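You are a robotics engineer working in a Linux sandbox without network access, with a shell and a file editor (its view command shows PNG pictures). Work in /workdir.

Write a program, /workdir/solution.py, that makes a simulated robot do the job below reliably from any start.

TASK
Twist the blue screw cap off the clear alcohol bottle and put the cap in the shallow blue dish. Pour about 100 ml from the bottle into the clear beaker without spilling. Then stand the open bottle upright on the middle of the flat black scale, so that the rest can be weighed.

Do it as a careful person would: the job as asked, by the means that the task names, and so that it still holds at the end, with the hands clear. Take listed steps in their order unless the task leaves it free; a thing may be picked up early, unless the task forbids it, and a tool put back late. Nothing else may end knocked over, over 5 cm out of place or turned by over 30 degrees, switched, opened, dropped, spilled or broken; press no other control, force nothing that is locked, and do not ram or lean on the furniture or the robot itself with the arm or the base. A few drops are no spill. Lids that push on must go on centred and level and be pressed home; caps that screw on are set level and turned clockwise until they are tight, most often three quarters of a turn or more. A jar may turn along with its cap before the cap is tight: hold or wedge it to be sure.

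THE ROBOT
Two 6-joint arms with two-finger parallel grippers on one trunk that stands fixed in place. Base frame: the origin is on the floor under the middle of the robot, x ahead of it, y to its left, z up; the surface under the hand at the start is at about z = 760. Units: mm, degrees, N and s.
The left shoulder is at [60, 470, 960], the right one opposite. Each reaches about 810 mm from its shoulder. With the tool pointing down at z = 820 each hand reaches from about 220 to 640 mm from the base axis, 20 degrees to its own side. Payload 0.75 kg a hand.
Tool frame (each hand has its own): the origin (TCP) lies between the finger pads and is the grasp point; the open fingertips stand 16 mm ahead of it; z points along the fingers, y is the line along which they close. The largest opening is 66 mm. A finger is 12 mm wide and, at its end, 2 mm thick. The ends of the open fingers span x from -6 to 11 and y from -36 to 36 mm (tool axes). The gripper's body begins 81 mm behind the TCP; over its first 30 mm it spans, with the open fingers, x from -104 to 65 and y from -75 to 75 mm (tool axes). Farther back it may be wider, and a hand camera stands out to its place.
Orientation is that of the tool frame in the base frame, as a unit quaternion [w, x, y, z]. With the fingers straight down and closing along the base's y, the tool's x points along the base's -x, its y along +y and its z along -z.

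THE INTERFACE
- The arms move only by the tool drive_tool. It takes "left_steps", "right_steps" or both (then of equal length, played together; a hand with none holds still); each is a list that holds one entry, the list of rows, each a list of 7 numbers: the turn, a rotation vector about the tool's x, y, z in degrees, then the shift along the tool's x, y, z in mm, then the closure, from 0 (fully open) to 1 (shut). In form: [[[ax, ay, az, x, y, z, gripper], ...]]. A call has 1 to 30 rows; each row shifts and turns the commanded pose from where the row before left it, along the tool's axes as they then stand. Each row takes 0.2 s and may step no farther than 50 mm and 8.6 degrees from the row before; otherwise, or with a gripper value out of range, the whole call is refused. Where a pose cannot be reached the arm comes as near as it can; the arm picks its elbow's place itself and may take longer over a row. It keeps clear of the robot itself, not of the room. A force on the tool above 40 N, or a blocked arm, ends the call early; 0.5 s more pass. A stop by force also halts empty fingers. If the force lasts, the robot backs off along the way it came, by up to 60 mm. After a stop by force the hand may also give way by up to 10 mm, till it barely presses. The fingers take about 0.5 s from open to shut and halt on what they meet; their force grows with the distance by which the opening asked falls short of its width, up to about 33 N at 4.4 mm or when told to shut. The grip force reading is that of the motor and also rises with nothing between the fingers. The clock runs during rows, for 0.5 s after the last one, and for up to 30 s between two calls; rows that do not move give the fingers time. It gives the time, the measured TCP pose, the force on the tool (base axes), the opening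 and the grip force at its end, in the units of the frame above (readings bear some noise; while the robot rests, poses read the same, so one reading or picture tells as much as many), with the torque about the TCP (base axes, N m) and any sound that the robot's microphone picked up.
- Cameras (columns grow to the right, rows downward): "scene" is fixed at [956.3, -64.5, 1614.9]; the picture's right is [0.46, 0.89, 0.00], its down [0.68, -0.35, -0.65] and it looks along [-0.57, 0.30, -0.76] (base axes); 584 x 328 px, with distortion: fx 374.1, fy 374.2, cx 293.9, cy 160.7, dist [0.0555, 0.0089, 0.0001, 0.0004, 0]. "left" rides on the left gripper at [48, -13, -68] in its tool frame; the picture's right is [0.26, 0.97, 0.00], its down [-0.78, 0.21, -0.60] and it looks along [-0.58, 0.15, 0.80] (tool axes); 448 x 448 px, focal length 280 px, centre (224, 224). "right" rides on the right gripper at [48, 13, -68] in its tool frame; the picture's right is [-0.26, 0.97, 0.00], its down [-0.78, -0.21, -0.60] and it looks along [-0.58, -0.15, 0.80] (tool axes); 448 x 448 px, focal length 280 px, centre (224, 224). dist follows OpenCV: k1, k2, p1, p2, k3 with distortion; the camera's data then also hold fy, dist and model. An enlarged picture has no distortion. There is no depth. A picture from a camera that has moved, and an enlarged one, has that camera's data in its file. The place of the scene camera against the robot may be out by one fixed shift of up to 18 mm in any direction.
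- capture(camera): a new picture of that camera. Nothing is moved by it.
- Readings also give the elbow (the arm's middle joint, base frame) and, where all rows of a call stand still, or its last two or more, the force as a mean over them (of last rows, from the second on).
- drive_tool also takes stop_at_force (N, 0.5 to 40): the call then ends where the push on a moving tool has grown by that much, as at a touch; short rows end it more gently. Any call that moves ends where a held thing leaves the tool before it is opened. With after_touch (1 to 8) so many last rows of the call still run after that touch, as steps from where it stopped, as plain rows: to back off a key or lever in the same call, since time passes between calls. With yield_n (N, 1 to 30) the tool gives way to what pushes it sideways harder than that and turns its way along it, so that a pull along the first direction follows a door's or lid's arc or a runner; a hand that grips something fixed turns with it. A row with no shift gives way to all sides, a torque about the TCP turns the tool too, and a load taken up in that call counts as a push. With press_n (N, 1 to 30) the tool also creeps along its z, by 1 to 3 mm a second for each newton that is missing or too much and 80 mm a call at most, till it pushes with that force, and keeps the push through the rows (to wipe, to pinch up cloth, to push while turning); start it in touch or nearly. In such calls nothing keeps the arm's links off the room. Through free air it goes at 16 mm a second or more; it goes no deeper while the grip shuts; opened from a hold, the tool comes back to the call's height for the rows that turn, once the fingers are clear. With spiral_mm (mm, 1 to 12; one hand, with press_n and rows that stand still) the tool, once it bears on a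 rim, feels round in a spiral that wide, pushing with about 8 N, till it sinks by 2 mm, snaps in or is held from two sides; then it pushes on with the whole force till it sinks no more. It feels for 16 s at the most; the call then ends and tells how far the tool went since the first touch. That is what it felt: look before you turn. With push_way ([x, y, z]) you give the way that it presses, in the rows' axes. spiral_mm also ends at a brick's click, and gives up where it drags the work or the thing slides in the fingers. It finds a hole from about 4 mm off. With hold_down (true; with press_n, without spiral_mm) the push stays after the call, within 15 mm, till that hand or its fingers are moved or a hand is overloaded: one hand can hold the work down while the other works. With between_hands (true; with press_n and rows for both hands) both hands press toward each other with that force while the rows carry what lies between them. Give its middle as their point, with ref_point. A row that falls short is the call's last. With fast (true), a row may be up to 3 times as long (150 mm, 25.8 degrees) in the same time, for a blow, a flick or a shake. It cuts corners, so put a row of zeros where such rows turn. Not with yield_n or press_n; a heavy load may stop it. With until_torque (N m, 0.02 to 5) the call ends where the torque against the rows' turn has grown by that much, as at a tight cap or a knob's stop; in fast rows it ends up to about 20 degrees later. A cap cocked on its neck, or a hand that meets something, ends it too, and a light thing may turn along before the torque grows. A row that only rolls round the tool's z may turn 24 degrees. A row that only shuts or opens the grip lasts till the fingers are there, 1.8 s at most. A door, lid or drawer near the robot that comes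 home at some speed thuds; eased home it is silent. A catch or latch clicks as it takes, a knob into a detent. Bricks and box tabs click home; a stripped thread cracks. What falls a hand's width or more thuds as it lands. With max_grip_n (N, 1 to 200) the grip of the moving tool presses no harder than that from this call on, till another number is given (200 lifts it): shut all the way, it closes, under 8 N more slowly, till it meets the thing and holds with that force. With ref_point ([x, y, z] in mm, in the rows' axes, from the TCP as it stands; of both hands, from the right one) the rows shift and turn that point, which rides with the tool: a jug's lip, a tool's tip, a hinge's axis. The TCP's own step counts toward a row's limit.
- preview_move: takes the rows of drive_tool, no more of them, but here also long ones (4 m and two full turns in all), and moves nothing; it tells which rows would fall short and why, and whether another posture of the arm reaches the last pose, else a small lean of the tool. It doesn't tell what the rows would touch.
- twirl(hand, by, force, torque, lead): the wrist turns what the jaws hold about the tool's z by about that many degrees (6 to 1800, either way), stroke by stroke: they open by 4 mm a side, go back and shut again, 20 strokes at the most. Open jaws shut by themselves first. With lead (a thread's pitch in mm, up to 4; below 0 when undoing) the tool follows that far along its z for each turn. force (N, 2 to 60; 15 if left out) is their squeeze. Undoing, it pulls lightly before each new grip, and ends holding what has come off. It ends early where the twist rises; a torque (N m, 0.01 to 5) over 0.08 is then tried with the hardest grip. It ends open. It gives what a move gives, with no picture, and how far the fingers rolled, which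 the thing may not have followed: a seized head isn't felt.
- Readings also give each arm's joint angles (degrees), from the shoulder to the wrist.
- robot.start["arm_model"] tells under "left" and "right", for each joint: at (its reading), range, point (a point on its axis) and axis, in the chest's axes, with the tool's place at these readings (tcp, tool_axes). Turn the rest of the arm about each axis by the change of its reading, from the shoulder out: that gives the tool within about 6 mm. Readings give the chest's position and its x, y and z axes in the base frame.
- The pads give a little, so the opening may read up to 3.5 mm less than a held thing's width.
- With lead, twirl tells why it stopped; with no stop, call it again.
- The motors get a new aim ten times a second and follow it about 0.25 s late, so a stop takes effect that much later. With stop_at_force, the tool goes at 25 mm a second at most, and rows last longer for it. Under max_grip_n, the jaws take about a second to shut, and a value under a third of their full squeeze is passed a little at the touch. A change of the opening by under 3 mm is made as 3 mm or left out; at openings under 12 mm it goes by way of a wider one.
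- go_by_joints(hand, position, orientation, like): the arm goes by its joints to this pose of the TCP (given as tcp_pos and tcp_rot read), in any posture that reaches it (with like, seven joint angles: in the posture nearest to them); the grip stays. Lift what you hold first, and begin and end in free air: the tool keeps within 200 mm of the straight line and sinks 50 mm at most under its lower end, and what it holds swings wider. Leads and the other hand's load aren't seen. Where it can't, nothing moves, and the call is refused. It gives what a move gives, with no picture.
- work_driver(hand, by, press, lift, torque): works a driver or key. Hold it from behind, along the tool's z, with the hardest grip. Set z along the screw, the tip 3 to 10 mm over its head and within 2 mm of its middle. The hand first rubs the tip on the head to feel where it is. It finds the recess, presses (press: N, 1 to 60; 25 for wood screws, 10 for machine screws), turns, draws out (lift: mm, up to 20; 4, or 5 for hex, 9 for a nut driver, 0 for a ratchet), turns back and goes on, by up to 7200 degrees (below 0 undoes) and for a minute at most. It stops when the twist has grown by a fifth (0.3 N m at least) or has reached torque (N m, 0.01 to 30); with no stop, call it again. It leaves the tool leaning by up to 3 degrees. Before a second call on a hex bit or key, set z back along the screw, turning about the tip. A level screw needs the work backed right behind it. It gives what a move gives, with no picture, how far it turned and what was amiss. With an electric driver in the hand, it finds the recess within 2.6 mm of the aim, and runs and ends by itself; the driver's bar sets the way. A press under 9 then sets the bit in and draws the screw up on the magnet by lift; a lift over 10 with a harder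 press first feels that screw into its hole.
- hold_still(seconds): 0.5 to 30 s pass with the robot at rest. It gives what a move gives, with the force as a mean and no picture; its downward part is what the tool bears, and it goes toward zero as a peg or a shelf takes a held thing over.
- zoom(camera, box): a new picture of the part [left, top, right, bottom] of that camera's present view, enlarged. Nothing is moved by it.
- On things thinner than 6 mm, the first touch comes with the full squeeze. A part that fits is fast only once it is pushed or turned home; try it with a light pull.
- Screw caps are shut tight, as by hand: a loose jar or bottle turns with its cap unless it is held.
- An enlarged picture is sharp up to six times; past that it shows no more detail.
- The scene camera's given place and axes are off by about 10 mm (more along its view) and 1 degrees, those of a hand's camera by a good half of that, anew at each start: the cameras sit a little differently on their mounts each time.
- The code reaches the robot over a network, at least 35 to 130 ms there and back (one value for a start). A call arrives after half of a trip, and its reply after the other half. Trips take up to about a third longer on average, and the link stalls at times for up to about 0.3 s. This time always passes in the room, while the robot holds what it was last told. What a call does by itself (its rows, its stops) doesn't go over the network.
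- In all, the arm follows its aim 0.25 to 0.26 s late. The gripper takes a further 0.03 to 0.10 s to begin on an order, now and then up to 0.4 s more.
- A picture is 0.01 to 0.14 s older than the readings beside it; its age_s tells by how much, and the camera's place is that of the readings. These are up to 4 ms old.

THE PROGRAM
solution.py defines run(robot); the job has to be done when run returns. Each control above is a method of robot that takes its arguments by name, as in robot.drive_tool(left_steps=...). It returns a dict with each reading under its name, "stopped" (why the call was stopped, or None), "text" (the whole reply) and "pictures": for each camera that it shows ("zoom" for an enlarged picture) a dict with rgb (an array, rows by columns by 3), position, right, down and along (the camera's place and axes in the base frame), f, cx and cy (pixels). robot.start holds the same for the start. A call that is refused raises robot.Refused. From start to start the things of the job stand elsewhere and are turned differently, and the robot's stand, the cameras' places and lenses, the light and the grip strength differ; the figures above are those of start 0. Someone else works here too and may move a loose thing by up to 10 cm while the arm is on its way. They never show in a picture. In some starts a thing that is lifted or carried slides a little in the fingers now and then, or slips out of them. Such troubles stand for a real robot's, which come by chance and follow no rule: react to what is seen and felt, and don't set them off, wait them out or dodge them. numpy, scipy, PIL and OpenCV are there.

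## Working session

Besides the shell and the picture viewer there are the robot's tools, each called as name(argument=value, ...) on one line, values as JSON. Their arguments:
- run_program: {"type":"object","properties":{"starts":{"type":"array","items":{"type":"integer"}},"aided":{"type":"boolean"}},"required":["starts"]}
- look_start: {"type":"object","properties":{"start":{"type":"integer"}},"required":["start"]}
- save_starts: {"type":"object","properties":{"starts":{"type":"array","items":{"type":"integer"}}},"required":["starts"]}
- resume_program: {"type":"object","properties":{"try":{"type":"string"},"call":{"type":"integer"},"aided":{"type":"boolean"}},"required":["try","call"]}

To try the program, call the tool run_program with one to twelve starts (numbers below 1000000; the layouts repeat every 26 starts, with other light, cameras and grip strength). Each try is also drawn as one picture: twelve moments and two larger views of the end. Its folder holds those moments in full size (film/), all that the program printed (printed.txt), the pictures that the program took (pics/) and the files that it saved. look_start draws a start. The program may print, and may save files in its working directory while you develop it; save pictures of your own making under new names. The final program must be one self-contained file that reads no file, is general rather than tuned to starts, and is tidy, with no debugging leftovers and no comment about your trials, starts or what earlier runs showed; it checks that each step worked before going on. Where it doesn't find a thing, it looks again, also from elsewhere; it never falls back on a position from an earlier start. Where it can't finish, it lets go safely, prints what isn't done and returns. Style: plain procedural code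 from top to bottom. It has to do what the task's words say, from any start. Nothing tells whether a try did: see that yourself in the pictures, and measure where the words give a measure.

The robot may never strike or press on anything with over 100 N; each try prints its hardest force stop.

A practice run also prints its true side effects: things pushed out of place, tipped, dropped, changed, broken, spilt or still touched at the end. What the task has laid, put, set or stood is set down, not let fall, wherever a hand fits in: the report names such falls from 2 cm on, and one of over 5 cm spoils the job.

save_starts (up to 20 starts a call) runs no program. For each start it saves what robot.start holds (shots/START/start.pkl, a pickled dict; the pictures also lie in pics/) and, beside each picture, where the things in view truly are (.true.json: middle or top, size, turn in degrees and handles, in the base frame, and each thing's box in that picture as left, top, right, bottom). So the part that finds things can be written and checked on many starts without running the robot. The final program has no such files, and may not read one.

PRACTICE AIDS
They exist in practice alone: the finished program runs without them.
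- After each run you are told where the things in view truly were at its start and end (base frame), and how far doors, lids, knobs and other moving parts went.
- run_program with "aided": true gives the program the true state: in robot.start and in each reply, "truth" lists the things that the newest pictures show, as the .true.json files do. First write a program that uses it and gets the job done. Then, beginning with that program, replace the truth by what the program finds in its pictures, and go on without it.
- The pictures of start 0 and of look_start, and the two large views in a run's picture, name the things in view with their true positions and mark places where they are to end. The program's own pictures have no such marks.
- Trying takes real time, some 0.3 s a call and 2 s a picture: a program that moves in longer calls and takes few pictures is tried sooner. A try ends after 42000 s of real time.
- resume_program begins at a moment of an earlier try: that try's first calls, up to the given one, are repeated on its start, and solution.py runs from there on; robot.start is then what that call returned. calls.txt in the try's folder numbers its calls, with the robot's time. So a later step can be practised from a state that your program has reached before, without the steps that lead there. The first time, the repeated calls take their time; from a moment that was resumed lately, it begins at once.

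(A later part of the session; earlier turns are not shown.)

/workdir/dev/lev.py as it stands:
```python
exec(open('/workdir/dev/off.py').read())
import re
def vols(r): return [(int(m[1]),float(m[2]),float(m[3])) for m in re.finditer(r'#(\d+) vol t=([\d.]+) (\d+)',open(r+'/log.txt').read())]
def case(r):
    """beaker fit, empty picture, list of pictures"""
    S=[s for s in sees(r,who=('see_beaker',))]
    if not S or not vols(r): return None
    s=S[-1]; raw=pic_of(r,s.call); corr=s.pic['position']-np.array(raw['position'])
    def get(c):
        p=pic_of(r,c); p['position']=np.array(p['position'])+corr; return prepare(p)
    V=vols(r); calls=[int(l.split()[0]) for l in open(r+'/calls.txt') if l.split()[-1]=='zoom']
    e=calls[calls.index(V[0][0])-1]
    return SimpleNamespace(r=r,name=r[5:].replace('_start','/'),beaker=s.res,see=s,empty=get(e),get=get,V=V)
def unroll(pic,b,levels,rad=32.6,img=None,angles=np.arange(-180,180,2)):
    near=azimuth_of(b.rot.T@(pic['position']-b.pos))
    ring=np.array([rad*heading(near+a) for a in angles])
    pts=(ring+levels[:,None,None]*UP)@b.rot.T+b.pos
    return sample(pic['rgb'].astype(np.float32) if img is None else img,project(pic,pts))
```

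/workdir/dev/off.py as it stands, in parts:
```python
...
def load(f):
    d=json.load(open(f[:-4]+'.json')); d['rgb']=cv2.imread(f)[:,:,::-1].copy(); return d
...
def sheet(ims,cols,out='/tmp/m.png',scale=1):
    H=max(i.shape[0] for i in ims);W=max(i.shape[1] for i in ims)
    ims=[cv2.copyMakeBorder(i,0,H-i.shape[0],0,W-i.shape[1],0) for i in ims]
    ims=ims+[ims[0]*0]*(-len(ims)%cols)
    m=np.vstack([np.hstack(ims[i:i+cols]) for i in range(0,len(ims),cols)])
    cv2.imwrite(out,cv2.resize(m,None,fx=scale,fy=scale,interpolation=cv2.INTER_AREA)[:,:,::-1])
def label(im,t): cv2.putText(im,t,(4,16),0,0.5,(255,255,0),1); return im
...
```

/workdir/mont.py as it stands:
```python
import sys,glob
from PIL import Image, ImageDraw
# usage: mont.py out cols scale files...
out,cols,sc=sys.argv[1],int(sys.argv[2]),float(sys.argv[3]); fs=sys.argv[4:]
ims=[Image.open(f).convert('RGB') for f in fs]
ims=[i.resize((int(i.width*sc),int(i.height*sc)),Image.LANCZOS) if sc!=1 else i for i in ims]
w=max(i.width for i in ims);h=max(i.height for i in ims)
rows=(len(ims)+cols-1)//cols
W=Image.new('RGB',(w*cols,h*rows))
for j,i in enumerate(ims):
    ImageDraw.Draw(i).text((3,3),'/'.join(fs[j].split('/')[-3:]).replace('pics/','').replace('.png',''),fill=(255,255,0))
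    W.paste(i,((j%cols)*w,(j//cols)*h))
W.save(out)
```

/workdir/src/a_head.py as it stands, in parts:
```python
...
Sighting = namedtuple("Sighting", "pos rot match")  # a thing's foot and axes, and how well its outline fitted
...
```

run_program(starts=[200,201,202,203,204,205,206,207,208,209,210,211], aided=true)

```text
start 200: the program ran to its end; ended at 201 s after 143 calls; force stops 0; side effects: none; picture: runs/044_start200/film.png
truly, at the start (base frame, mm): alcohol bottle middle [366.0, 131.0, 854.0], turned -38.0 degrees; spare dish top [575.0, 88.0, 764.0], turned 95.0 degrees; lab beaker middle [568.0, -54.0, 807.0], turned 0.0 degrees; bench scale pan top [363.0, -20.0, 778.0], turned -90.0 degrees; lid middle [366.0, 131.0, 943.0], turned -38.0 degrees; count button middle [303.0, 198.0, 810.0], slid to -0.0 (shut 0.0, open 6.0); zero button middle [303.0, 158.0, 808.0], slid to -0.0 (shut 0.0, open 4.0); bench scale tare button middle [259.0, -75.0, 779.0], slid to -0.0 (shut 0.0, open 2.0); bench scale middle [345.0, -20.0, 769.0], turned -90.0 degrees; test button middle [480.0, 335.0, 828.0], slid to -0.0 (shut 0.0, open 4.0); tester power switch middle [480.0, 450.0, 825.0], turned to 0.0 degrees (shut 0.0, open 24.0); tester hood middle [586.0, 390.0, 862.0], turned to -0.0 degrees (shut 0.0, open 100.0); spare blue dish middle [575.0, 88.0, 772.0], turned 95.0 degrees; lens cleaning brush middle [550.0, -175.0, 776.0], turned 2.0 degrees; greased lens barrel middle [537.0, -360.0, 872.0], turned 155.0 degrees
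truly, at the end (base frame, mm): alcohol bottle middle [366.0, -19.0, 872.0], turned -55.0 degrees; spare dish top [575.0, 88.0, 764.0], turned 96.0 degrees; lab beaker middle [568.0, -54.0, 807.0], turned 0.0 degrees; top blister tray middle [462.0, -446.0, 862.0], turned -77.0 degrees; tester power switch middle [480.0, 450.0, 825.0], turned to 0.0 degrees (shut 0.0, open 24.0); tester hood middle [586.0, 390.0, 862.0], turned to -0.0 degrees (shut 0.0, open 100.0); test button middle [480.0, 335.0, 828.0], slid to -0.0 (shut 0.0, open 4.0); count button middle [303.0, 198.0, 810.0], slid to -0.0 (shut 0.0, open 6.0); zero button middle [303.0, 158.0, 808.0], slid to -0.0 (shut 0.0, open 4.0)
truly, parts that move: count button slides from 0 (shut) to 6 (open) mm: -0 at the start, -0 to -0 on the way, -0 at the end; zero button slides from 0 (shut) to 4 (open) mm: -0 at the start, -0 to -0 on the way, -0 at the end; bench scale tare button slides from 0 (shut) to 2 (open) mm: -0 at the start, -0 to -0 on the way, -0 at the end; test button slides from 0 (shut) to 4 (open) mm: -0 at the start, -0 to -0 on the way, -0 at the end; tester power switch turns from 0 (shut) to 24 (open) degrees: 0 at the start, 0 to 0 on the way, 0 at the end; tester hood turns from 0 (shut) to 100 (open) degrees: -0 at the start, -0 to -0 on the way, -0 at the end; alcohol pump slides from 0 (shut) to 13 (open) mm: -0 at the start, -0 to -0 on the way, -0 at the end; grease pump slides from 0 (shut) to 13 (open) mm: -0 at the start, -0 to -0 on the way, -0 at the end

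start 201: the program ran to its end; ended at 191 s after 134 calls; force stops 0; side effects: none; picture: runs/044_start201/film.png
truly, at the start (base frame, mm): alcohol bottle middle [402.0, 31.0, 854.0], turned 41.0 degrees; spare dish top [616.0, -80.0, 764.0], turned -90.0 degrees; lab beaker middle [596.0, -218.0, 807.0], turned -90.0 degrees; bench scale pan top [439.0, -170.0, 778.0], turned -90.0 degrees; lid middle [402.0, 31.0, 943.0], turned 41.0 degrees; count button middle [253.0, 48.0, 810.0], slid to -0.0 (shut 0.0, open 6.0); zero button middle [253.0, 8.0, 808.0], slid to -0.0 (shut 0.0, open 4.0); bench scale tare button middle [335.0, -225.0, 779.0], slid to -0.0 (shut 0.0, open 2.0); test button middle [430.0, 185.0, 828.0], slid to -0.0 (shut 0.0, open 4.0); bench scale middle [421.0, -170.0, 769.0], turned -90.0 degrees; lens cleaning brush middle [500.0, -325.0, 776.0], turned 2.0 degrees; tester power switch middle [430.0, 300.0, 825.0], turned to 0.0 degrees (shut 0.0, open 24.0); tester hood middle [536.0, 240.0, 862.0], turned to -0.0 degrees (shut 0.0, open 100.0); greased lens barrel middle [442.0, -520.0, 872.0], turned -136.0 degrees; greased lens barrel middle [487.0, -510.0, 872.0], turned 155.0 degrees; grease pump middle [701.0, -180.0, 938.0], slid to -0.0 (shut 0.0, open 13.0)
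truly, at the end (base frame, mm): alcohol bottle middle [442.0, -170.0, 872.0], turned 8.0 degrees; spare dish top [610.0, -78.0, 764.0], turned -89.0 degrees; lab beaker middle [596.0, -218.0, 807.0], turned -90.0 degrees; greased lens barrel middle [442.0, -520.0, 872.0], turned -136.0 degrees; greased lens barrel middle [487.0, -510.0, 872.0], turned 155.0 degrees; greased lens barrel middle [452.0, -564.0, 872.0], turned -128.0 degrees; top blister tray middle [412.0, -596.0, 862.0], turned -77.0 degrees; stacked blister tray middle [412.0, -596.0, 842.0], turned -77.0 degrees; stacked blister tray middle [412.0, -596.0, 822.0], turned -77.0 degrees; tester power switch middle [430.0, 300.0, 825.0], turned to 0.0 degrees (shut 0.0, open 24.0); stacked blister tray middle [412.0, -596.0, 802.0], turned -77.0 degrees; tester hood middle [536.0, 240.0, 862.0], turned to -0.0 degrees (shut 0.0, open 100.0); sample lens barrel middle [585.0, -400.0, 790.0], turned -90.0 degrees; lens cleaning brush middle [500.0, -325.0, 776.0], turned 2.0 degrees; test button middle [430.0, 185.0, 828.0], slid to -0.0 (shut 0.0, open 4.0); lens sleeve middle [625.0, -460.0, 782.0], turned -90.0 degrees
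truly, parts that move: count button slides from 0 (shut) to 6 (open) mm: -0 at the start, -0 to -0 on the way, -0 at the end; zero button slides from 0 (shut) to 4 (open) mm: -0 at the start, -0 to -0 on the way, -0 at the end; bench scale tare button slides from 0 (shut) to 2 (open) mm: -0 at the start, -0 to -0 on the way, -0 at the end; test button slides from 0 (shut) to 4 (open) mm: -0 at the start, -0 to -0 on the way, -0 at the end; tester power switch turns from 0 (shut) to 24 (open) degrees: 0 at the start, 0 to 0 on the way, 0 at the end; tester hood turns from 0 (shut) to 100 (open) degrees: -0 at the start, -0 to -0 on the way, -0 at the end; grease pump slides from 0 (shut) to 13 (open) mm: -0 at the start, -0 to -0 on the way, -0 at the end; alcohol pump slides from 0 (shut) to 13 (open) mm: -0 at the start, -0 to -0 on the way, -0 at the end

start 202: the program ran to its end; ended at 192 s after 133 calls; force stops 0; side effects: none; picture: runs/044_start202/film.png
truly, at the start (base frame, mm): alcohol bottle middle [332.0, 96.0, 854.0], turned -71.0 degrees; spare dish top [522.0, 48.0, 764.0], turned 49.0 degrees; lab beaker middle [512.0, -98.0, 807.0], turned -100.0 degrees; bench scale pan top [310.0, -70.0, 778.0], turned -90.0 degrees; lid middle [332.0, 96.0, 943.0], turned -71.0 degrees; greased lens barrel middle [452.0, -464.0, 872.0], turned -128.0 degrees; greased lens barrel middle [442.0, -420.0, 872.0], turned -136.0 degrees; top blister tray middle [412.0, -496.0, 862.0], turned -77.0 degrees; greased lens barrel middle [462.0, -508.0, 872.0], turned -8.0 degrees; greased lens barrel middle [497.0, -454.0, 872.0], turned -67.0 degrees; greased lens barrel middle [487.0, -410.0, 872.0], turned 155.0 degrees; greased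 lens barrel middle [472.0, -552.0, 872.0], turned -137.0 degrees; stacked blister tray middle [412.0, -496.0, 842.0], turned -77.0 degrees; greased lens barrel middle [507.0, -498.0, 872.0], turned -133.0 degrees; greased lens barrel middle [517.0, -542.0, 872.0], turned 8.0 degrees; stacked blister tray middle [412.0, -496.0, 822.0], turned -77.0 degrees
truly, at the end (base frame, mm): alcohol bottle middle [312.0, -68.0, 872.0], turned -82.0 degrees; spare dish top [522.0, 48.0, 764.0], turned 49.0 degrees; lab beaker middle [512.0, -98.0, 807.0], turned -100.0 degrees; greased lens barrel middle [452.0, -464.0, 872.0], turned -128.0 degrees; greased lens barrel middle [442.0, -420.0, 872.0], turned -136.0 degrees; top blister tray middle [412.0, -496.0, 862.0], turned -77.0 degrees; greased lens barrel middle [497.0, -454.0, 872.0], turned -67.0 degrees; greased lens barrel middle [487.0, -410.0, 872.0], turned 155.0 degrees; stacked blister tray middle [412.0, -496.0, 842.0], turned -77.0 degrees; stacked blister tray middle [412.0, -496.0, 822.0], turned -77.0 degrees; tester power switch middle [430.0, 400.0, 825.0], turned to 0.0 degrees (shut 0.0, open 24.0); tester hood middle [536.0, 340.0, 862.0], turned to -0.0 degrees (shut 0.0, open 100.0); test button middle [430.0, 285.0, 828.0], slid to -0.0 (shut 0.0, open 4.0); sample lens barrel middle [585.0, -300.0, 790.0], turned -90.0 degrees; lens cleaning brush middle [500.0, -225.0, 776.0], turned 2.0 degrees
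truly, parts that move: count button slides from 0 (shut) to 6 (open) mm: -0 at the start, -0 to -0 on the way, -0 at the end; test button slides from 0 (shut) to 4 (open) mm: -0 at the start, -0 to -0 on the way, -0 at the end; tester hood turns from 0 (shut) to 100 (open) degrees: -0 at the start, -0 to -0 on the way, -0 at the end; tester power switch turns from 0 (shut) to 24 (open) degrees: 0 at the start, 0 to 0 on the way, 0 at the end; zero button slides from 0 (shut) to 4 (open) mm: -0 at the start, -0 to -0 on the way, -0 at the end; alcohol pump slides from 0 (shut) to 13 (open) mm: -0 at the start, -0 to -0 on the way, -0 at the end; bench scale tare button slides from 0 (shut) to 2 (open) mm: -0 at the start, -0 to -0 on the way, -0 at the end; grease pump slides from 0 (shut) to 13 (open) mm: -0 at the start, -0 to -0 on the way, -0 at the end

start 203: the program ran to its end; ended at 200 s after 138 calls; force stops 0; side effects: none; picture: runs/044_start203/film.png
truly, at the start (base frame, mm): alcohol bottle middle [387.0, 130.0, 854.0], turned -51.0 degrees; spare dish top [558.0, 70.0, 764.0], turned -90.0 degrees; lab beaker middle [538.0, -68.0, 807.0], turned -90.0 degrees; bench scale pan top [381.0, -20.0, 778.0], turned -90.0 degrees; lid middle [387.0, 130.0, 943.0], turned -51.0 degrees; test button middle [430.0, 335.0, 828.0], slid to -0.0 (shut 0.0, open 4.0); bench scale tare button middle [277.0, -75.0, 779.0], slid to -0.0 (shut 0.0, open 2.0); count button middle [253.0, 198.0, 810.0], slid to -0.0 (shut 0.0, open 6.0); tester hood middle [536.0, 390.0, 862.0], turned to -0.0 degrees (shut 0.0, open 100.0); zero button middle [253.0, 158.0, 808.0], slid to -0.0 (shut 0.0, open 4.0); bench scale middle [363.0, -20.0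, 769.0], turned -90.0 degrees; tester power switch middle [430.0, 450.0, 825.0], turned to 0.0 degrees (shut 0.0, open 24.0); lens cleaning brush middle [500.0, -175.0, 776.0], turned 2.0 degrees; alcohol pump middle [704.0, 130.0, 918.0], slid to -0.0 (shut 0.0, open 13.0); spare blue dish middle [558.0, 70.0, 772.0], turned -90.0 degrees; greased lens barrel middle [442.0, -370.0, 872.0], turned -136.0 degrees
truly, at the end (base frame, mm): alcohol bottle middle [383.0, -20.0, 872.0], turned -74.0 degrees; spare dish top [558.0, 70.0, 764.0], turned -90.0 degrees; lab beaker middle [538.0, -68.0, 807.0], turned -90.0 degrees; greased lens barrel middle [462.0, -458.0, 872.0], turned -8.0 degrees; greased lens barrel middle [452.0, -414.0, 872.0], turned -128.0 degrees; top blister tray middle [412.0, -446.0, 862.0], turned -77.0 degrees; greased lens barrel middle [442.0, -370.0, 872.0], turned -136.0 degrees; greased lens barrel middle [497.0, -404.0, 872.0], turned -67.0 degrees; stacked blister tray middle [412.0, -446.0, 842.0], turned -77.0 degrees; greased lens barrel middle [487.0, -360.0, 872.0], turned 155.0 degrees; stacked blister tray middle [412.0, -446.0, 822.0], turned -77.0 degrees; tester power switch middle [430.0, 450.0, 825.0], turned to 0.0 degrees (shut 0.0, open 24.0); tester hood middle [536.0, 390.0, 862.0], turned to -0.0 degrees (shut 0.0, open 100.0); test button middle [430.0, 335.0, 828.0], slid to -0.0 (shut 0.0, open 4.0); count button middle [253.0, 198.0, 810.0], slid to -0.0 (shut 0.0, open 6.0)
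truly, parts that move: test button slides from 0 (shut) to 4 (open) mm: -0 at the start, -0 to -0 on the way, -0 at the end; bench scale tare button slides from 0 (shut) to 2 (open) mm: -0 at the start, -0 to -0 on the way, -0 at the end; count button slides from 0 (shut) to 6 (open) mm: -0 at the start, -0 to -0 on the way, -0 at the end; tester hood turns from 0 (shut) to 100 (open) degrees: -0 at the start, -0 to -0 on the way, -0 at the end; zero button slides from 0 (shut) to 4 (open) mm: -0 at the start, -0 to -0 on the way, -0 at the end; tester power switch turns from 0 (shut) to 24 (open) degrees: 0 at the start, 0 to 0 on the way, 0 at the end; alcohol pump slides from 0 (shut) to 13 (open) mm: -0 at the start, -0 to -0 on the way, -0 at the end; grease pump slides from 0 (shut) to 13 (open) mm: -0 at the start, -0 to -0 on the way, -0 at the end

start 204: the program ran to its end; ended at 191 s after 136 calls; force stops 0; side effects: none; picture: runs/044_start204/film.png
truly, at the start (base frame, mm): alcohol bottle middle [386.0, 121.0, 854.0], turned 68.0 degrees; spare dish top [568.0, 20.0, 764.0], turned -90.0 degrees; lab beaker middle [548.0, -118.0, 807.0], turned -90.0 degrees; bench scale pan top [391.0, -70.0, 778.0], turned -90.0 degrees; lid middle [386.0, 121.0, 943.0], turned 68.0 degrees; count button middle [253.0, 148.0, 810.0], slid to -0.0 (shut 0.0, open 6.0); bench scale tare button middle [287.0, -125.0, 779.0], slid to -0.0 (shut 0.0, open 2.0); zero button middle [253.0, 108.0, 808.0], slid to -0.0 (shut 0.0, open 4.0); test button middle [430.0, 285.0, 828.0], slid to -0.0 (shut 0.0, open 4.0); bench scale middle [373.0, -70.0, 769.0], turned -90.0 degrees; tester hood middle [536.0, 340.0, 862.0], turned to -0.0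 degrees (shut 0.0, open 100.0); tester power switch middle [430.0, 400.0, 825.0], turned to 0.0 degrees (shut 0.0, open 24.0); lens cleaning brush middle [500.0, -225.0, 776.0], turned 2.0 degrees; greased lens barrel middle [442.0, -420.0, 872.0], turned -136.0 degrees; spare blue dish middle [568.0, 20.0, 772.0], turned -90.0 degrees; greased lens barrel middle [487.0, -410.0, 872.0], turned 154.0 degrees
truly, at the end (base frame, mm): alcohol bottle middle [396.0, -69.0, 872.0], turned 44.0 degrees; spare dish top [568.0, 20.0, 764.0], turned -90.0 degrees; lab beaker middle [548.0, -118.0, 807.0], turned -90.0 degrees; greased lens barrel middle [452.0, -464.0, 872.0], turned -128.0 degrees; greased lens barrel middle [442.0, -420.0, 872.0], turned -136.0 degrees; greased lens barrel middle [462.0, -508.0, 872.0], turned -8.0 degrees; top blister tray middle [412.0, -497.0, 862.0], turned -77.0 degrees; greased lens barrel middle [497.0, -454.0, 872.0], turned -67.0 degrees; greased lens barrel middle [487.0, -410.0, 872.0], turned 154.0 degrees; greased lens barrel middle [507.0, -498.0, 872.0], turned -133.0 degrees; greased lens barrel middle [472.0, -552.0, 872.0], turned -137.0 degrees; stacked blister tray middle [412.0, -497.0, 842.0], turned -77.0 degrees; greased lens barrel middle [517.0, -542.0, 872.0], turned 8.0 degrees; stacked blister tray middle [412.0, -497.0, 822.0], turned -77.0 degrees; tester power switch middle [430.0, 400.0, 825.0], turned to 0.0 degrees (shut 0.0, open 24.0); tester hood middle [536.0, 340.0, 862.0], turned to -0.0 degrees (shut 0.0, open 100.0)
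truly, parts that move: count button slides from 0 (shut) to 6 (open) mm: -0 at the start, -0 to -0 on the way, -0 at the end; bench scale tare button slides from 0 (shut) to 2 (open) mm: -0 at the start, -0 to -0 on the way, -0 at the end; zero button slides from 0 (shut) to 4 (open) mm: -0 at the start, -0 to -0 on the way, -0 at the end; test button slides from 0 (shut) to 4 (open) mm: -0 at the start, -0 to -0 on the way, -0 at the end; tester hood turns from 0 (shut) to 100 (open) degrees: -0 at the start, -0 to -0 on the way, -0 at the end; tester power switch turns from 0 (shut) to 24 (open) degrees: 0 at the start, 0 to 0 on the way, 0 at the end; alcohol pump slides from 0 (shut) to 13 (open) mm: -0 at the start, -0 to -0 on the way, -0 at the end; grease pump slides from 0 (shut) to 13 (open) mm: -0 at the start, -0 to -0 on the way, -0 at the end

start 205: the program ran to its end; ended at 196 s after 136 calls; force stops 0; side effects: none; picture: runs/044_start205/film.png
truly, at the start (base frame, mm): alcohol bottle middle [403.0, 154.0, 854.0], turned -6.0 degrees; spare dish top [535.0, 70.0, 764.0], turned 115.0 degrees; lab beaker middle [504.0, -140.0, 807.0], turned 95.0 degrees; bench scale pan top [319.0, -70.0, 778.0], turned -90.0 degrees; lid middle [403.0, 154.0, 943.0], turned -6.0 degrees; test button middle [430.0, 285.0, 828.0], slid to -0.0 (shut 0.0, open 4.0); bench scale tare button middle [215.0, -125.0, 779.0], slid to -0.0 (shut 0.0, open 2.0); bench scale middle [301.0, -70.0, 769.0], turned -90.0 degrees; tester hood middle [536.0, 340.0, 862.0], turned to -0.0 degrees (shut 0.0, open 100.0); tester power switch middle [430.0, 400.0, 825.0], turned to 0.0 degrees (shut 0.0, open 24.0); spare blue dish middle [535.0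, 70.0, 772.0], turned 115.0 degrees; lens cleaning brush middle [500.0, -225.0, 776.0], turned 2.0 degrees; alcohol pump middle [704.0, 80.0, 918.0], slid to -0.0 (shut 0.0, open 13.0); grease pump middle [701.0, -80.0, 938.0], slid to -0.0 (shut 0.0, open 13.0)
truly, at the end (base frame, mm): alcohol bottle middle [320.0, -68.0, 872.0], turned -30.0 degrees; spare dish top [535.0, 70.0, 764.0], turned 115.0 degrees; lab beaker middle [504.0, -140.0, 807.0], turned 95.0 degrees; tester power switch middle [430.0, 400.0, 825.0], turned to 0.0 degrees (shut 0.0, open 24.0); tester hood middle [536.0, 340.0, 862.0], turned to -0.0 degrees (shut 0.0, open 100.0); test button middle [430.0, 285.0, 828.0], slid to -0.0 (shut 0.0, open 4.0); lens cleaning brush middle [500.0, -225.0, 776.0], turned 2.0 degrees
truly, parts that move: test button slides from 0 (shut) to 4 (open) mm: -0 at the start, -0 to -0 on the way, -0 at the end; bench scale tare button slides from 0 (shut) to 2 (open) mm: -0 at the start, -0 to -0 on the way, -0 at the end; tester hood turns from 0 (shut) to 100 (open) degrees: -0 at the start, -0 to -0 on the way, -0 at the end; tester power switch turns from 0 (shut) to 24 (open) degrees: 0 at the start, 0 to 0 on the way, 0 at the end; alcohol pump slides from 0 (shut) to 13 (open) mm: -0 at the start, -0 to -0 on the way, -0 at the end; grease pump slides from 0 (shut) to 13 (open) mm: -0 at the start, -0 to -0 on the way, -0 at the end; count button slides from 0 (shut) to 6 (open) mm: -0 at the start, -0 to -0 on the way, -0 at the end; zero button slides from 0 (shut) to 4 (open) mm: -0 at the start, -0 to -0 on the way, -0 at the end

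start 206: the program ran to its end; ended at 196 s after 137 calls; force stops 0; side effects: none; picture: runs/044_start206/film.png
truly, at the start (base frame, mm): alcohol bottle middle [379.0, 171.0, 854.0], turned -24.0 degrees; spare dish top [564.0, 49.0, 764.0], turned -21.0 degrees; lab beaker middle [548.0, -127.0, 807.0], turned 164.0 degrees; bench scale pan top [362.0, -70.0, 778.0], turned -90.0 degrees; lid middle [379.0, 171.0, 943.0], turned -24.0 degrees; count button middle [303.0, 148.0, 810.0], slid to -0.0 (shut 0.0, open 6.0); test button middle [480.0, 285.0, 828.0], slid to -0.0 (shut 0.0, open 4.0); zero button middle [303.0, 108.0, 808.0], slid to -0.0 (shut 0.0, open 4.0); bench scale tare button middle [258.0, -125.0, 779.0], slid to -0.0 (shut 0.0, open 2.0); bench scale middle [344.0, -70.0, 769.0], turned -90.0 degrees; tester power switch middle [480.0, 400.0, 825.0], turned to 0.0 degrees (shut 0.0, open 24.0); tester hood middle [586.0, 340.0, 862.0], turned to -0.0 degrees (shut 0.0, open 100.0); spare blue dish middle [564.0, 49.0, 772.0], turned -21.0 degrees; lens cleaning brush middle [550.0, -225.0, 776.0], turned 2.0 degrees; alcohol pump middle [754.0, 80.0, 918.0], slid to -0.0 (shut 0.0, open 13.0)
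truly, at the end (base frame, mm): alcohol bottle middle [365.0, -69.0, 872.0], turned -51.0 degrees; spare dish top [564.0, 48.0, 764.0], turned -22.0 degrees; lab beaker middle [548.0, -127.0, 807.0], turned 164.0 degrees; top blister tray middle [462.0, -496.0, 862.0], turned -77.0 degrees; tester power switch middle [480.0, 400.0, 825.0], turned to 0.0 degrees (shut 0.0, open 24.0); tester hood middle [586.0, 340.0, 862.0], turned to -0.0 degrees (shut 0.0, open 100.0); test button middle [480.0, 285.0, 828.0], slid to -0.0 (shut 0.0, open 4.0)
truly, parts that move: count button slides from 0 (shut) to 6 (open) mm: -0 at the start, -0 to -0 on the way, -0 at the end; test button slides from 0 (shut) to 4 (open) mm: -0 at the start, -0 to -0 on the way, -0 at the end; zero button slides from 0 (shut) to 4 (open) mm: -0 at the start, -0 to -0 on the way, -0 at the end; bench scale tare button slides from 0 (shut) to 2 (open) mm: -0 at the start, -0 to -0 on the way, -0 at the end; tester power switch turns from 0 (shut) to 24 (open) degrees: 0 at the start, 0 to 0 on the way, 0 at the end; tester hood turns from 0 (shut) to 100 (open) degrees: -0 at the start, -0 to -0 on the way, -0 at the end; alcohol pump slides from 0 (shut) to 13 (open) mm: -0 at the start, -0 to -0 on the way, -0 at the end; grease pump slides from 0 (shut) to 13 (open) mm: -0 at the start, -0 to -0 on the way, -0 at the end

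start 207: the program ran to its end; ended at 193 s after 132 calls; force stops 0; side effects: none; picture: runs/044_start207/film.png
truly, at the start (base frame, mm): alcohol bottle middle [371.0, 143.0, 854.0], turned -43.0 degrees; spare dish top [601.0, 70.0, 764.0], turned -90.0 degrees; lab beaker middle [581.0, -68.0, 807.0], turned -90.0 degrees; bench scale pan top [424.0, -20.0, 778.0], turned -90.0 degrees; lid middle [371.0, 143.0, 943.0], turned -43.0 degrees; zero button middle [253.0, 158.0, 808.0], slid to -0.0 (shut 0.0, open 4.0); count button middle [253.0, 198.0, 810.0], slid to -0.0 (shut 0.0, open 6.0); bench scale tare button middle [320.0, -75.0, 779.0], slid to -0.0 (shut 0.0, open 2.0); bench scale middle [406.0, -20.0, 769.0], turned -90.0 degrees; lens cleaning brush middle [500.0, -175.0, 776.0], turned 2.0 degrees; tester hood middle [536.0, 390.0, 862.0], turned to -0.0 degrees (shut 0.0, open 100.0); greased lens barrel middle [442.0, -370.0, 872.0], turned -136.0 degrees; tester power switch middle [430.0, 450.0, 825.0], turned to 0.0 degrees (shut 0.0, open 24.0); greased lens barrel middle [487.0, -360.0, 872.0], turned 154.0 degrees; alcohol pump middle [704.0, 130.0, 918.0], slid to -0.0 (shut 0.0, open 13.0); greased lens barrel middle [452.0, -414.0, 872.0], turned -128.0 degrees
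truly, at the end (base frame, mm): alcohol bottle middle [427.0, -20.0, 872.0], turned -70.0 degrees; spare dish top [601.0, 70.0, 764.0], turned -90.0 degrees; lab beaker middle [581.0, -68.0, 807.0], turned -90.0 degrees; greased lens barrel middle [462.0, -458.0, 872.0], turned -8.0 degrees; greased lens barrel middle [452.0, -414.0, 872.0], turned -128.0 degrees; top blister tray middle [412.0, -447.0, 862.0], turned -77.0 degrees; greased lens barrel middle [472.0, -502.0, 872.0], turned -137.0 degrees; greased lens barrel middle [507.0, -448.0, 872.0], turned -133.0 degrees; greased lens barrel middle [442.0, -370.0, 872.0], turned -136.0 degrees; greased lens barrel middle [497.0, -404.0, 872.0], turned -67.0 degrees; greased lens barrel middle [517.0, -492.0, 872.0], turned 8.0 degrees; stacked blister tray middle [412.0, -447.0, 842.0], turned -77.0 degrees; greased lens barrel middle [487.0, -360.0, 872.0], turned 154.0 degrees; stacked blister tray middle [412.0, -447.0, 822.0], turned -77.0 degrees; stacked blister tray middle [412.0, -447.0, 802.0], turned -77.0 degrees; stacked blister tray middle [412.0, -447.0, 782.0], turned -77.0 degrees
truly, parts that move: zero button slides from 0 (shut) to 4 (open) mm: -0 at the start, -0 to -0 on the way, -0 at the end; count button slides from 0 (shut) to 6 (open) mm: -0 at the start, -0 to -0 on the way, -0 at the end; bench scale tare button slides from 0 (shut) to 2 (open) mm: -0 at the start, -0 to -0 on the way, -0 at the end; tester hood turns from 0 (shut) to 100 (open) degrees: -0 at the start, -0 to -0 on the way, -0 at the end; tester power switch turns from 0 (shut) to 24 (open) degrees: 0 at the start, 0 to 0 on the way, 0 at the end; alcohol pump slides from 0 (shut) to 13 (open) mm: -0 at the start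, -0 to -0 on the way, -0 at the end; grease pump slides from 0 (shut) to 13 (open) mm: -0 at the start, -0 to -0 on the way, -0 at the end

start 208: the program ran to its end; ended at 195 s after 139 calls; force stops 0; side effects: none; picture: runs/044_start208/film.png
truly, at the start (base frame, mm): alcohol bottle middle [525.0, 174.0, 854.0], turned -119.0 degrees; spare dish top [569.0, 20.0, 764.0], turned -90.0 degrees; lab beaker middle [549.0, -118.0, 807.0], turned -90.0 degrees; bench scale pan top [392.0, -70.0, 778.0], turned -90.0 degrees; bench scale tare button middle [288.0, -125.0, 779.0], slid to -0.0 (shut 0.0, open 2.0); bench scale middle [374.0, -70.0, 769.0], turned -90.0 degrees; count button middle [253.0, 148.0, 810.0], slid to -0.0 (shut 0.0, open 6.0); lens cleaning brush middle [500.0, -225.0, 776.0], turned 2.0 degrees; lid middle [525.0, 174.0, 943.0], turned -119.0 degrees; greased lens barrel middle [442.0, -420.0, 872.0], turned -136.0 degrees; greased lens barrel middle [487.0, -410.0, 872.0], turned 154.0 degrees; spare blue dish middle [569.0, 20.0, 772.0], turned -90.0 degrees; tester power switch middle [430.0, 400.0, 825.0], turned to 0.0 degrees (shut 0.0, open 24.0); greased lens barrel middle [452.0, -464.0, 872.0], turned -128.0 degrees
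truly, at the end (base frame, mm): alcohol bottle middle [395.0, -68.0, 872.0], turned -156.0 degrees; spare dish top [566.0, 18.0, 764.0], turned -94.0 degrees; lab beaker middle [549.0, -118.0, 807.0], turned -90.0 degrees; bench scale pan top [392.0, -70.0, 778.0], turned -90.0 degrees; greased lens barrel middle [452.0, -464.0, 872.0], turned -128.0 degrees; greased lens barrel middle [442.0, -420.0, 872.0], turned -136.0 degrees; greased lens barrel middle [462.0, -508.0, 872.0], turned -8.0 degrees; top blister tray middle [412.0, -497.0, 862.0], turned -77.0 degrees; greased lens barrel middle [497.0, -454.0, 872.0], turned -67.0 degrees; greased lens barrel middle [487.0, -410.0, 872.0], turned 154.0 degrees; greased lens barrel middle [472.0, -552.0, 872.0], turned -137.0 degrees; greased lens barrel middle [507.0, -498.0, 872.0], turned -133.0 degrees; stacked blister tray middle [412.0, -497.0, 842.0], turned -77.0 degrees; greased lens barrel middle [517.0, -542.0, 872.0], turned 8.0 degrees; stacked blister tray middle [412.0, -497.0, 822.0], turned -77.0 degrees; tester power switch middle [430.0, 400.0, 825.0], turned to 0.0 degrees (shut 0.0, open 24.0)
truly, parts that move: bench scale tare button slides from 0 (shut) to 2 (open) mm: -0 at the start, -0 to -0 on the way, -0 at the end; count button slides from 0 (shut) to 6 (open) mm: -0 at the start, -0 to -0 on the way, -0 at the end; tester power switch turns from 0 (shut) to 24 (open) degrees: 0 at the start, 0 to 0 on the way, 0 at the end; test button slides from 0 (shut) to 4 (open) mm: -0 at the start, -0 to -0 on the way, -0 at the end; tester hood turns from 0 (shut) to 100 (open) degrees: -0 at the start, -0 to -0 on the way, -0 at the end; alcohol pump slides from 0 (shut) to 13 (open) mm: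 -0 at the start, -0 to -0 on the way, -0 at the end; zero button slides from 0 (shut) to 4 (open) mm: -0 at the start, -0 to -0 on the way, -0 at the end; grease pump slides from 0 (shut) to 13 (open) mm: -0 at the start, -0 to -0 on the way, -0 at the end

start 209: the program ran to its end; ended at 199 s after 139 calls; force stops 0; side effects: none; picture: runs/044_start209/film.png
truly, at the start (base frame, mm): alcohol bottle middle [362.0, 189.0, 854.0], turned -80.0 degrees; spare dish top [553.0, 20.0, 764.0], turned -90.0 degrees; lab beaker middle [533.0, -118.0, 807.0], turned -90.0 degrees; bench scale pan top [376.0, -70.0, 778.0], turned -90.0 degrees; lid middle [362.0, 189.0, 943.0], turned -80.0 degrees; test button middle [430.0, 285.0, 828.0], slid to -0.0 (shut 0.0, open 4.0); bench scale tare button middle [272.0, -125.0, 779.0], slid to -0.0 (shut 0.0, open 2.0); tester hood middle [536.0, 340.0, 862.0], turned to -0.0 degrees (shut 0.0, open 100.0); bench scale middle [358.0, -70.0, 769.0], turned -90.0 degrees; zero button middle [253.0, 108.0, 808.0], slid to -0.0 (shut 0.0, open 4.0); tester power switch middle [430.0, 400.0, 825.0], turned to 0.0 degrees (shut 0.0, open 24.0); count button middle [253.0, 148.0, 810.0], slid to -0.0 (shut 0.0, open 6.0); lens cleaning brush middle [500.0, -225.0, 776.0], turned 2.0 degrees; spare blue dish middle [553.0, 20.0, 772.0], turned -90.0 degrees; alcohol pump middle [704.0, 80.0, 918.0], slid to -0.0 (shut 0.0, open 13.0); grease pump middle [701.0, -80.0, 938.0], slid to -0.0 (shut 0.0, open 13.0)
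truly, at the end (base frame, mm): alcohol bottle middle [379.0, -70.0, 872.0], turned -109.0 degrees; spare dish top [553.0, 20.0, 764.0], turned -90.0 degrees; lab beaker middle [533.0, -118.0, 807.0], turned -90.0 degrees; greased lens barrel middle [452.0, -464.0, 872.0], turned -128.0 degrees; greased lens barrel middle [442.0, -420.0, 872.0], turned -136.0 degrees; greased lens barrel middle [462.0, -508.0, 872.0], turned -8.0 degrees; top blister tray middle [412.0, -497.0, 862.0], turned -77.0 degrees; greased lens barrel middle [497.0, -454.0, 872.0], turned -67.0 degrees; greased lens barrel middle [487.0, -410.0, 872.0], turned 154.0 degrees; stacked blister tray middle [412.0, -497.0, 842.0], turned -77.0 degrees; stacked blister tray middle [412.0, -497.0, 822.0], turned -77.0 degrees; tester power switch middle [430.0, 400.0, 825.0], turned to 0.0 degrees (shut 0.0, open 24.0); stacked blister tray middle [412.0, -497.0, 802.0], turned -77.0 degrees; tester hood middle [536.0, 340.0, 862.0], turned to -0.0 degrees (shut 0.0, open 100.0); stacked blister tray middle [412.0, -497.0, 782.0], turned -77.0 degrees; test button middle [430.0, 285.0, 828.0], slid to -0.0 (shut 0.0, open 4.0)
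truly, parts that move: test button slides from 0 (shut) to 4 (open) mm: -0 at the start, -0 to -0 on the way, -0 at the end; bench scale tare button slides from 0 (shut) to 2 (open) mm: -0 at the start, -0 to -0 on the way, -0 at the end; tester hood turns from 0 (shut) to 100 (open) degrees: -0 at the start, -0 to -0 on the way, -0 at the end; zero button slides from 0 (shut) to 4 (open) mm: -0 at the start, -0 to -0 on the way, -0 at the end; tester power switch turns from 0 (shut) to 24 (open) degrees: 0 at the start, 0 to 0 on the way, 0 at the end; count button slides from 0 (shut) to 6 (open) mm: -0 at the start, -0 to -0 on the way, -0 at the end; alcohol pump slides from 0 (shut) to 13 (open) mm: -0 at the start, -0 to -0 on the way, -0 at the end; grease pump slides from 0 (shut) to 13 (open) mm: -0 at the start, -0 to -0 on the way, -0 at the end

start 210: the program ran to its end; ended at 186 s after 131 calls; force stops 0; side effects: none; picture: runs/044_start210/film.png
truly, at the start (base frame, mm): alcohol bottle middle [530.0, 127.0, 854.0], turned 66.0 degrees; spare dish top [571.0, -30.0, 764.0], turned -90.0 degrees; lab beaker middle [551.0, -168.0, 807.0], turned -90.0 degrees; bench scale pan top [394.0, -120.0, 778.0], turned -90.0 degrees; lid middle [530.0, 127.0, 943.0], turned 66.0 degrees; count button middle [253.0, 98.0, 810.0], slid to -0.0 (shut 0.0, open 6.0); test button middle [430.0, 235.0, 828.0], slid to -0.0 (shut 0.0, open 4.0); zero button middle [253.0, 58.0, 808.0], slid to -0.0 (shut 0.0, open 4.0); tester hood middle [536.0, 290.0, 862.0], turned to -0.0 degrees (shut 0.0, open 100.0); bench scale tare button middle [290.0, -175.0, 779.0], slid to -0.0 (shut 0.0, open 2.0); bench scale middle [376.0, -120.0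, 769.0], turned -90.0 degrees; lens cleaning brush middle [500.0, -275.0, 776.0], turned 2.0 degrees; alcohol pump middle [704.0, 30.0, 918.0], slid to -0.0 (shut 0.0, open 13.0); spare blue dish middle [571.0, -30.0, 772.0], turned -90.0 degrees
truly, at the end (base frame, mm): alcohol bottle middle [395.0, -121.0, 872.0], turned 28.0 degrees; spare dish top [571.0, -30.0, 764.0], turned -90.0 degrees; lab beaker middle [551.0, -168.0, 807.0], turned -90.0 degrees; greased lens barrel middle [442.0, -470.0, 872.0], turned -136.0 degrees; greased lens barrel middle [452.0, -514.0, 872.0], turned -128.0 degrees; greased lens barrel middle [487.0, -460.0, 872.0], turned 154.0 degrees; greased lens barrel middle [497.0, -504.0, 872.0], turned -67.0 degrees; top blister tray middle [412.0, -547.0, 862.0], turned -77.0 degrees; greased lens barrel middle [462.0, -558.0, 872.0], turned -8.0 degrees; greased lens barrel middle [507.0, -548.0, 872.0], turned -133.0 degrees; stacked blister tray middle [412.0, -547.0, 842.0], turned -77.0 degrees; greased lens barrel middle [472.0, -602.0, 872.0], turned -137.0 degrees; greased lens barrel middle [517.0, -592.0, 872.0], turned 8.0 degrees; stacked blister tray middle [412.0, -547.0, 822.0], turned -77.0 degrees; stacked blister tray middle [412.0, -547.0, 802.0], turned -77.0 degrees; stacked blister tray middle [412.0, -547.0, 782.0], turned -77.0 degrees
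truly, parts that move: count button slides from 0 (shut) to 6 (open) mm: -0 at the start, -0 to -0 on the way, -0 at the end; test button slides from 0 (shut) to 4 (open) mm: -0 at the start, -0 to -0 on the way, -0 at the end; zero button slides from 0 (shut) to 4 (open) mm: -0 at the start, -0 to -0 on the way, -0 at the end; tester hood turns from 0 (shut) to 100 (open) degrees: -0 at the start, -0 to -0 on the way, -0 at the end; bench scale tare button slides from 0 (shut) to 2 (open) mm: -0 at the start, -0 to -0 on the way, -0 at the end; alcohol pump slides from 0 (shut) to 13 (open) mm: -0 at the start, -0 to -0 on the way, -0 at the end; grease pump slides from 0 (shut) to 13 (open) mm: -0 at the start, -0 to -0 on the way, -0 at the end

start 211: the program ran to its end; ended at 186 s after 131 calls; force stops 0; side effects: none; picture: runs/044_start211/film.png
truly, at the start (base frame, mm): alcohol bottle middle [476.0, 35.0, 854.0], turned -155.0 degrees; spare dish top [611.0, -30.0, 764.0], turned -90.0 degrees; lab beaker middle [586.0, -167.0, 807.0], turned -163.0 degrees; bench scale pan top [434.0, -120.0, 778.0], turned -90.0 degrees; lid middle [476.0, 35.0, 943.0], turned -155.0 degrees; count button middle [303.0, 98.0, 810.0], slid to -0.0 (shut 0.0, open 6.0); zero button middle [303.0, 58.0, 808.0], slid to -0.0 (shut 0.0, open 4.0); bench scale tare button middle [330.0, -175.0, 779.0], slid to -0.0 (shut 0.0, open 2.0); test button middle [480.0, 235.0, 828.0], slid to -0.0 (shut 0.0, open 4.0); bench scale middle [416.0, -120.0, 769.0], turned -90.0 degrees; tester power switch middle [480.0, 350.0, 825.0], turned to 0.0 degrees (shut 0.0, open 24.0); tester hood middle [586.0, 290.0, 862.0], turned to -0.0 degrees (shut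 0.0, open 100.0)
truly, at the end (base frame, mm): alcohol bottle middle [439.0, -119.0, 872.0], turned 170.0 degrees; spare dish top [611.0, -31.0, 764.0], turned -91.0 degrees; lab beaker middle [586.0, -167.0, 807.0], turned -163.0 degrees; tester power switch middle [480.0, 350.0, 825.0], turned to 0.0 degrees (shut 0.0, open 24.0); tester hood middle [586.0, 290.0, 862.0], turned to -0.0 degrees (shut 0.0, open 100.0); test button middle [480.0, 235.0, 828.0], slid to -0.0 (shut 0.0, open 4.0); lens cleaning brush middle [550.0, -275.0, 776.0], turned 2.0 degrees
truly, parts that move: count button slides from 0 (shut) to 6 (open) mm: -0 at the start, -0 to -0 on the way, -0 at the end; zero button slides from 0 (shut) to 4 (open) mm: -0 at the start, -0 to -0 on the way, -0 at the end; bench scale tare button slides from 0 (shut) to 2 (open) mm: -0 at the start, -0 to -0 on the way, -0 at the end; test button slides from 0 (shut) to 4 (open) mm: -0 at the start, -0 to -0 on the way, -0 at the end; tester power switch turns from 0 (shut) to 24 (open) degrees: 0 at the start, 0 to 0 on the way, 0 at the end; tester hood turns from 0 (shut) to 100 (open) degrees: -0 at the start, -0 to -0 on the way, -0 at the end; alcohol pump slides from 0 (shut) to 13 (open) mm: -0 at the start, -0 to -0 on the way, -0 at the end; grease pump slides from 0 (shut) to 13 (open) mm: -0 at the start, -0 to -0 on the way, -0 at the end
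```

```bash
cd /workdir && python3 mont.py /tmp/disp.png 6 0.35 runs/044_start2*/display.jpg; cat > dev/lev4.py <<'E'
exec(open('/workdir/dev/lev.py').read())
D=pickle.load(open('/tmp/lev.pkl','rb')); Z=np.arange(-4,46,0.2); ims=[]
for n,d in D.items():
    b=Sighting(*d['b']); w=unroll(d['last'],b,Z,angles=np.arange(-36,36.1,1.0))
    g=w.mean(2); g=cv2.GaussianBlur(g,(0,0),sigmaX=2,sigmaY=0.8)
    dg=np.gradient(g,axis=0)/(g+20)*100
    im=np.zeros((len(Z),60,3),np.uint8); im[:,30]=60
    m=np.median(dg,1); q=np.percentile(np.abs(dg),30,axis=1)
    for k in range(len(Z)):
        im[k,int(np.clip(30+m[k]*12,0,59))]=(255,255,0)
    im2=np.zeros((len(Z),25,3),np.uint8); im2[np.arange(25)[None]<q[:,None]*20]=200
    hp=np.clip(128+(g-cv2.GaussianBlur(g,(0,0),sigmaX=.1,sigmaY=6))*10,0,255).astype(np.uint8)
    ims.append(label(np.ascontiguousarray(np.hstack([np.dstack([hp]*3),im,im2])[::-1]),n))
sheet(ims,9)
E
python3 dev/lev4.py
```

```text
(no output)
```

View /tmp/disp.png

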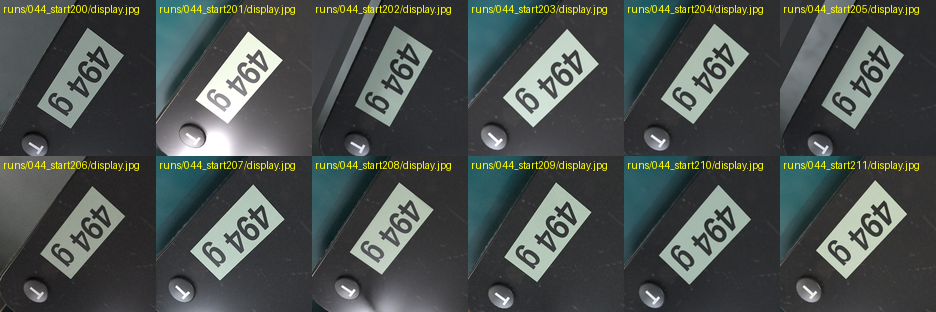

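View /tmp/m.png

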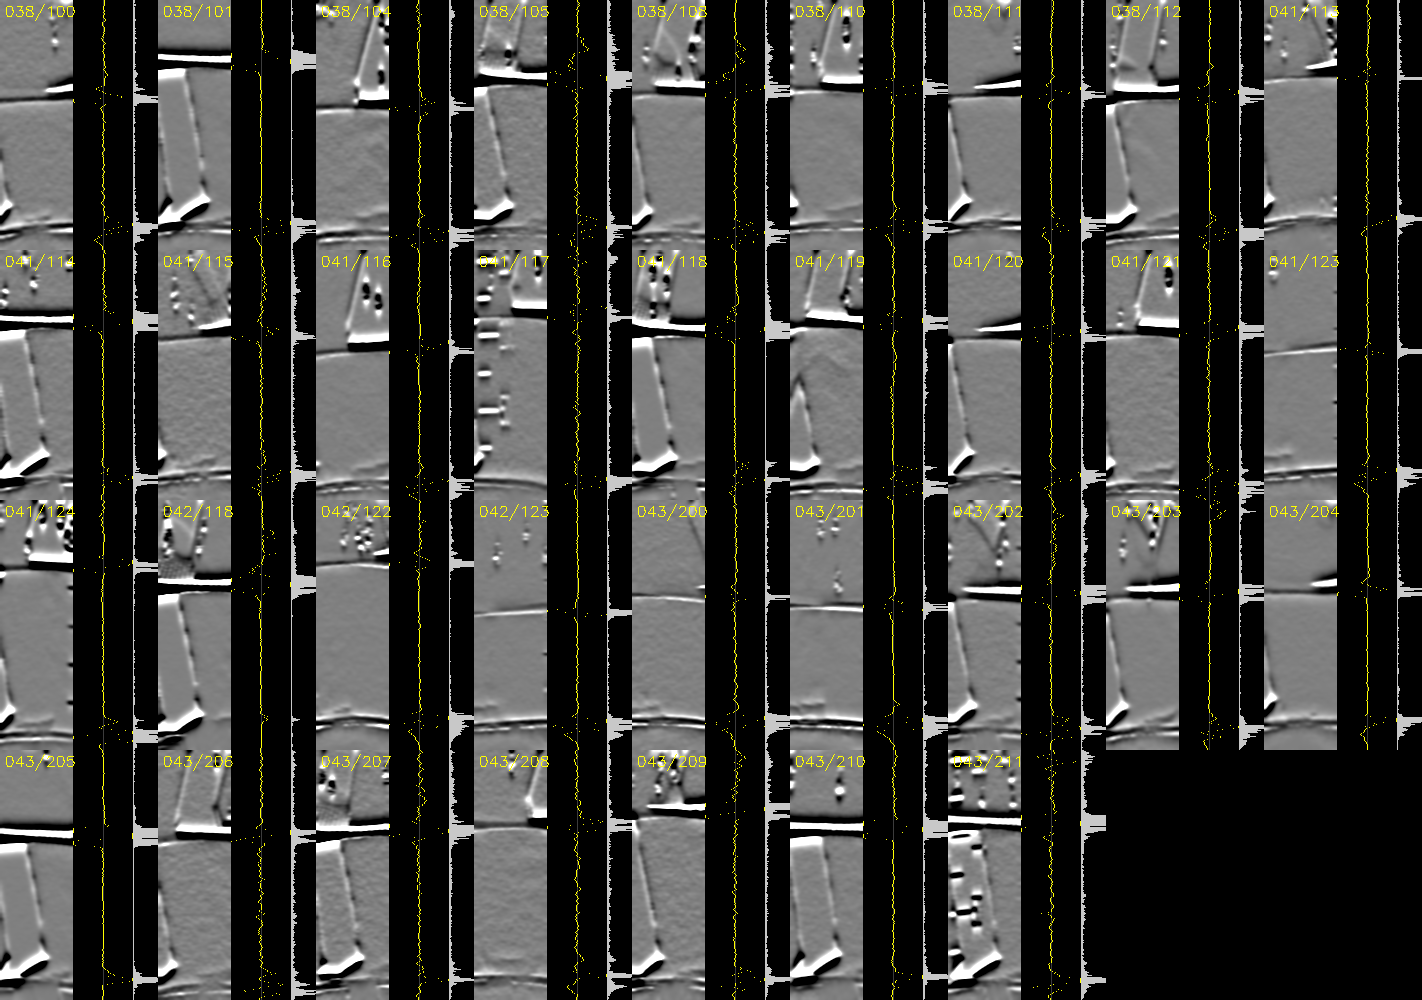

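```bash
cd /workdir && python3 mont.py /tmp/disp.png 7 0.4 $(ls runs/03[789]_*/display*.jpg runs/04[012]_*/display*.jpg); ls runs/039_start110 runs/040_start101 | grep -v -E "fit_|see_"; grep -E "STEP|About" runs/039_start110/log.txt runs/040_start101/log.txt; cat runs/040_start101/calls.txt | head -3
```

```text
runs/039_start110:
calls.txt
display.jpg
film
film.png
log.txt
pics
printed.txt
solution.py
state_115_stand_on_scale.pkl

runs/040_start101:
calls.txt
display.jpg
film
film.png
log.txt
pics
printed.txt
solution.py
state_104_stand_on_scale.pkl
runs/039_start110/log.txt:STEP stand_on_scale
runs/040_start101/log.txt:STEP stand_on_scale
1 2.1 s go_by_joints
2 2.2 s capture
3 4.5 s go_by_joints
```

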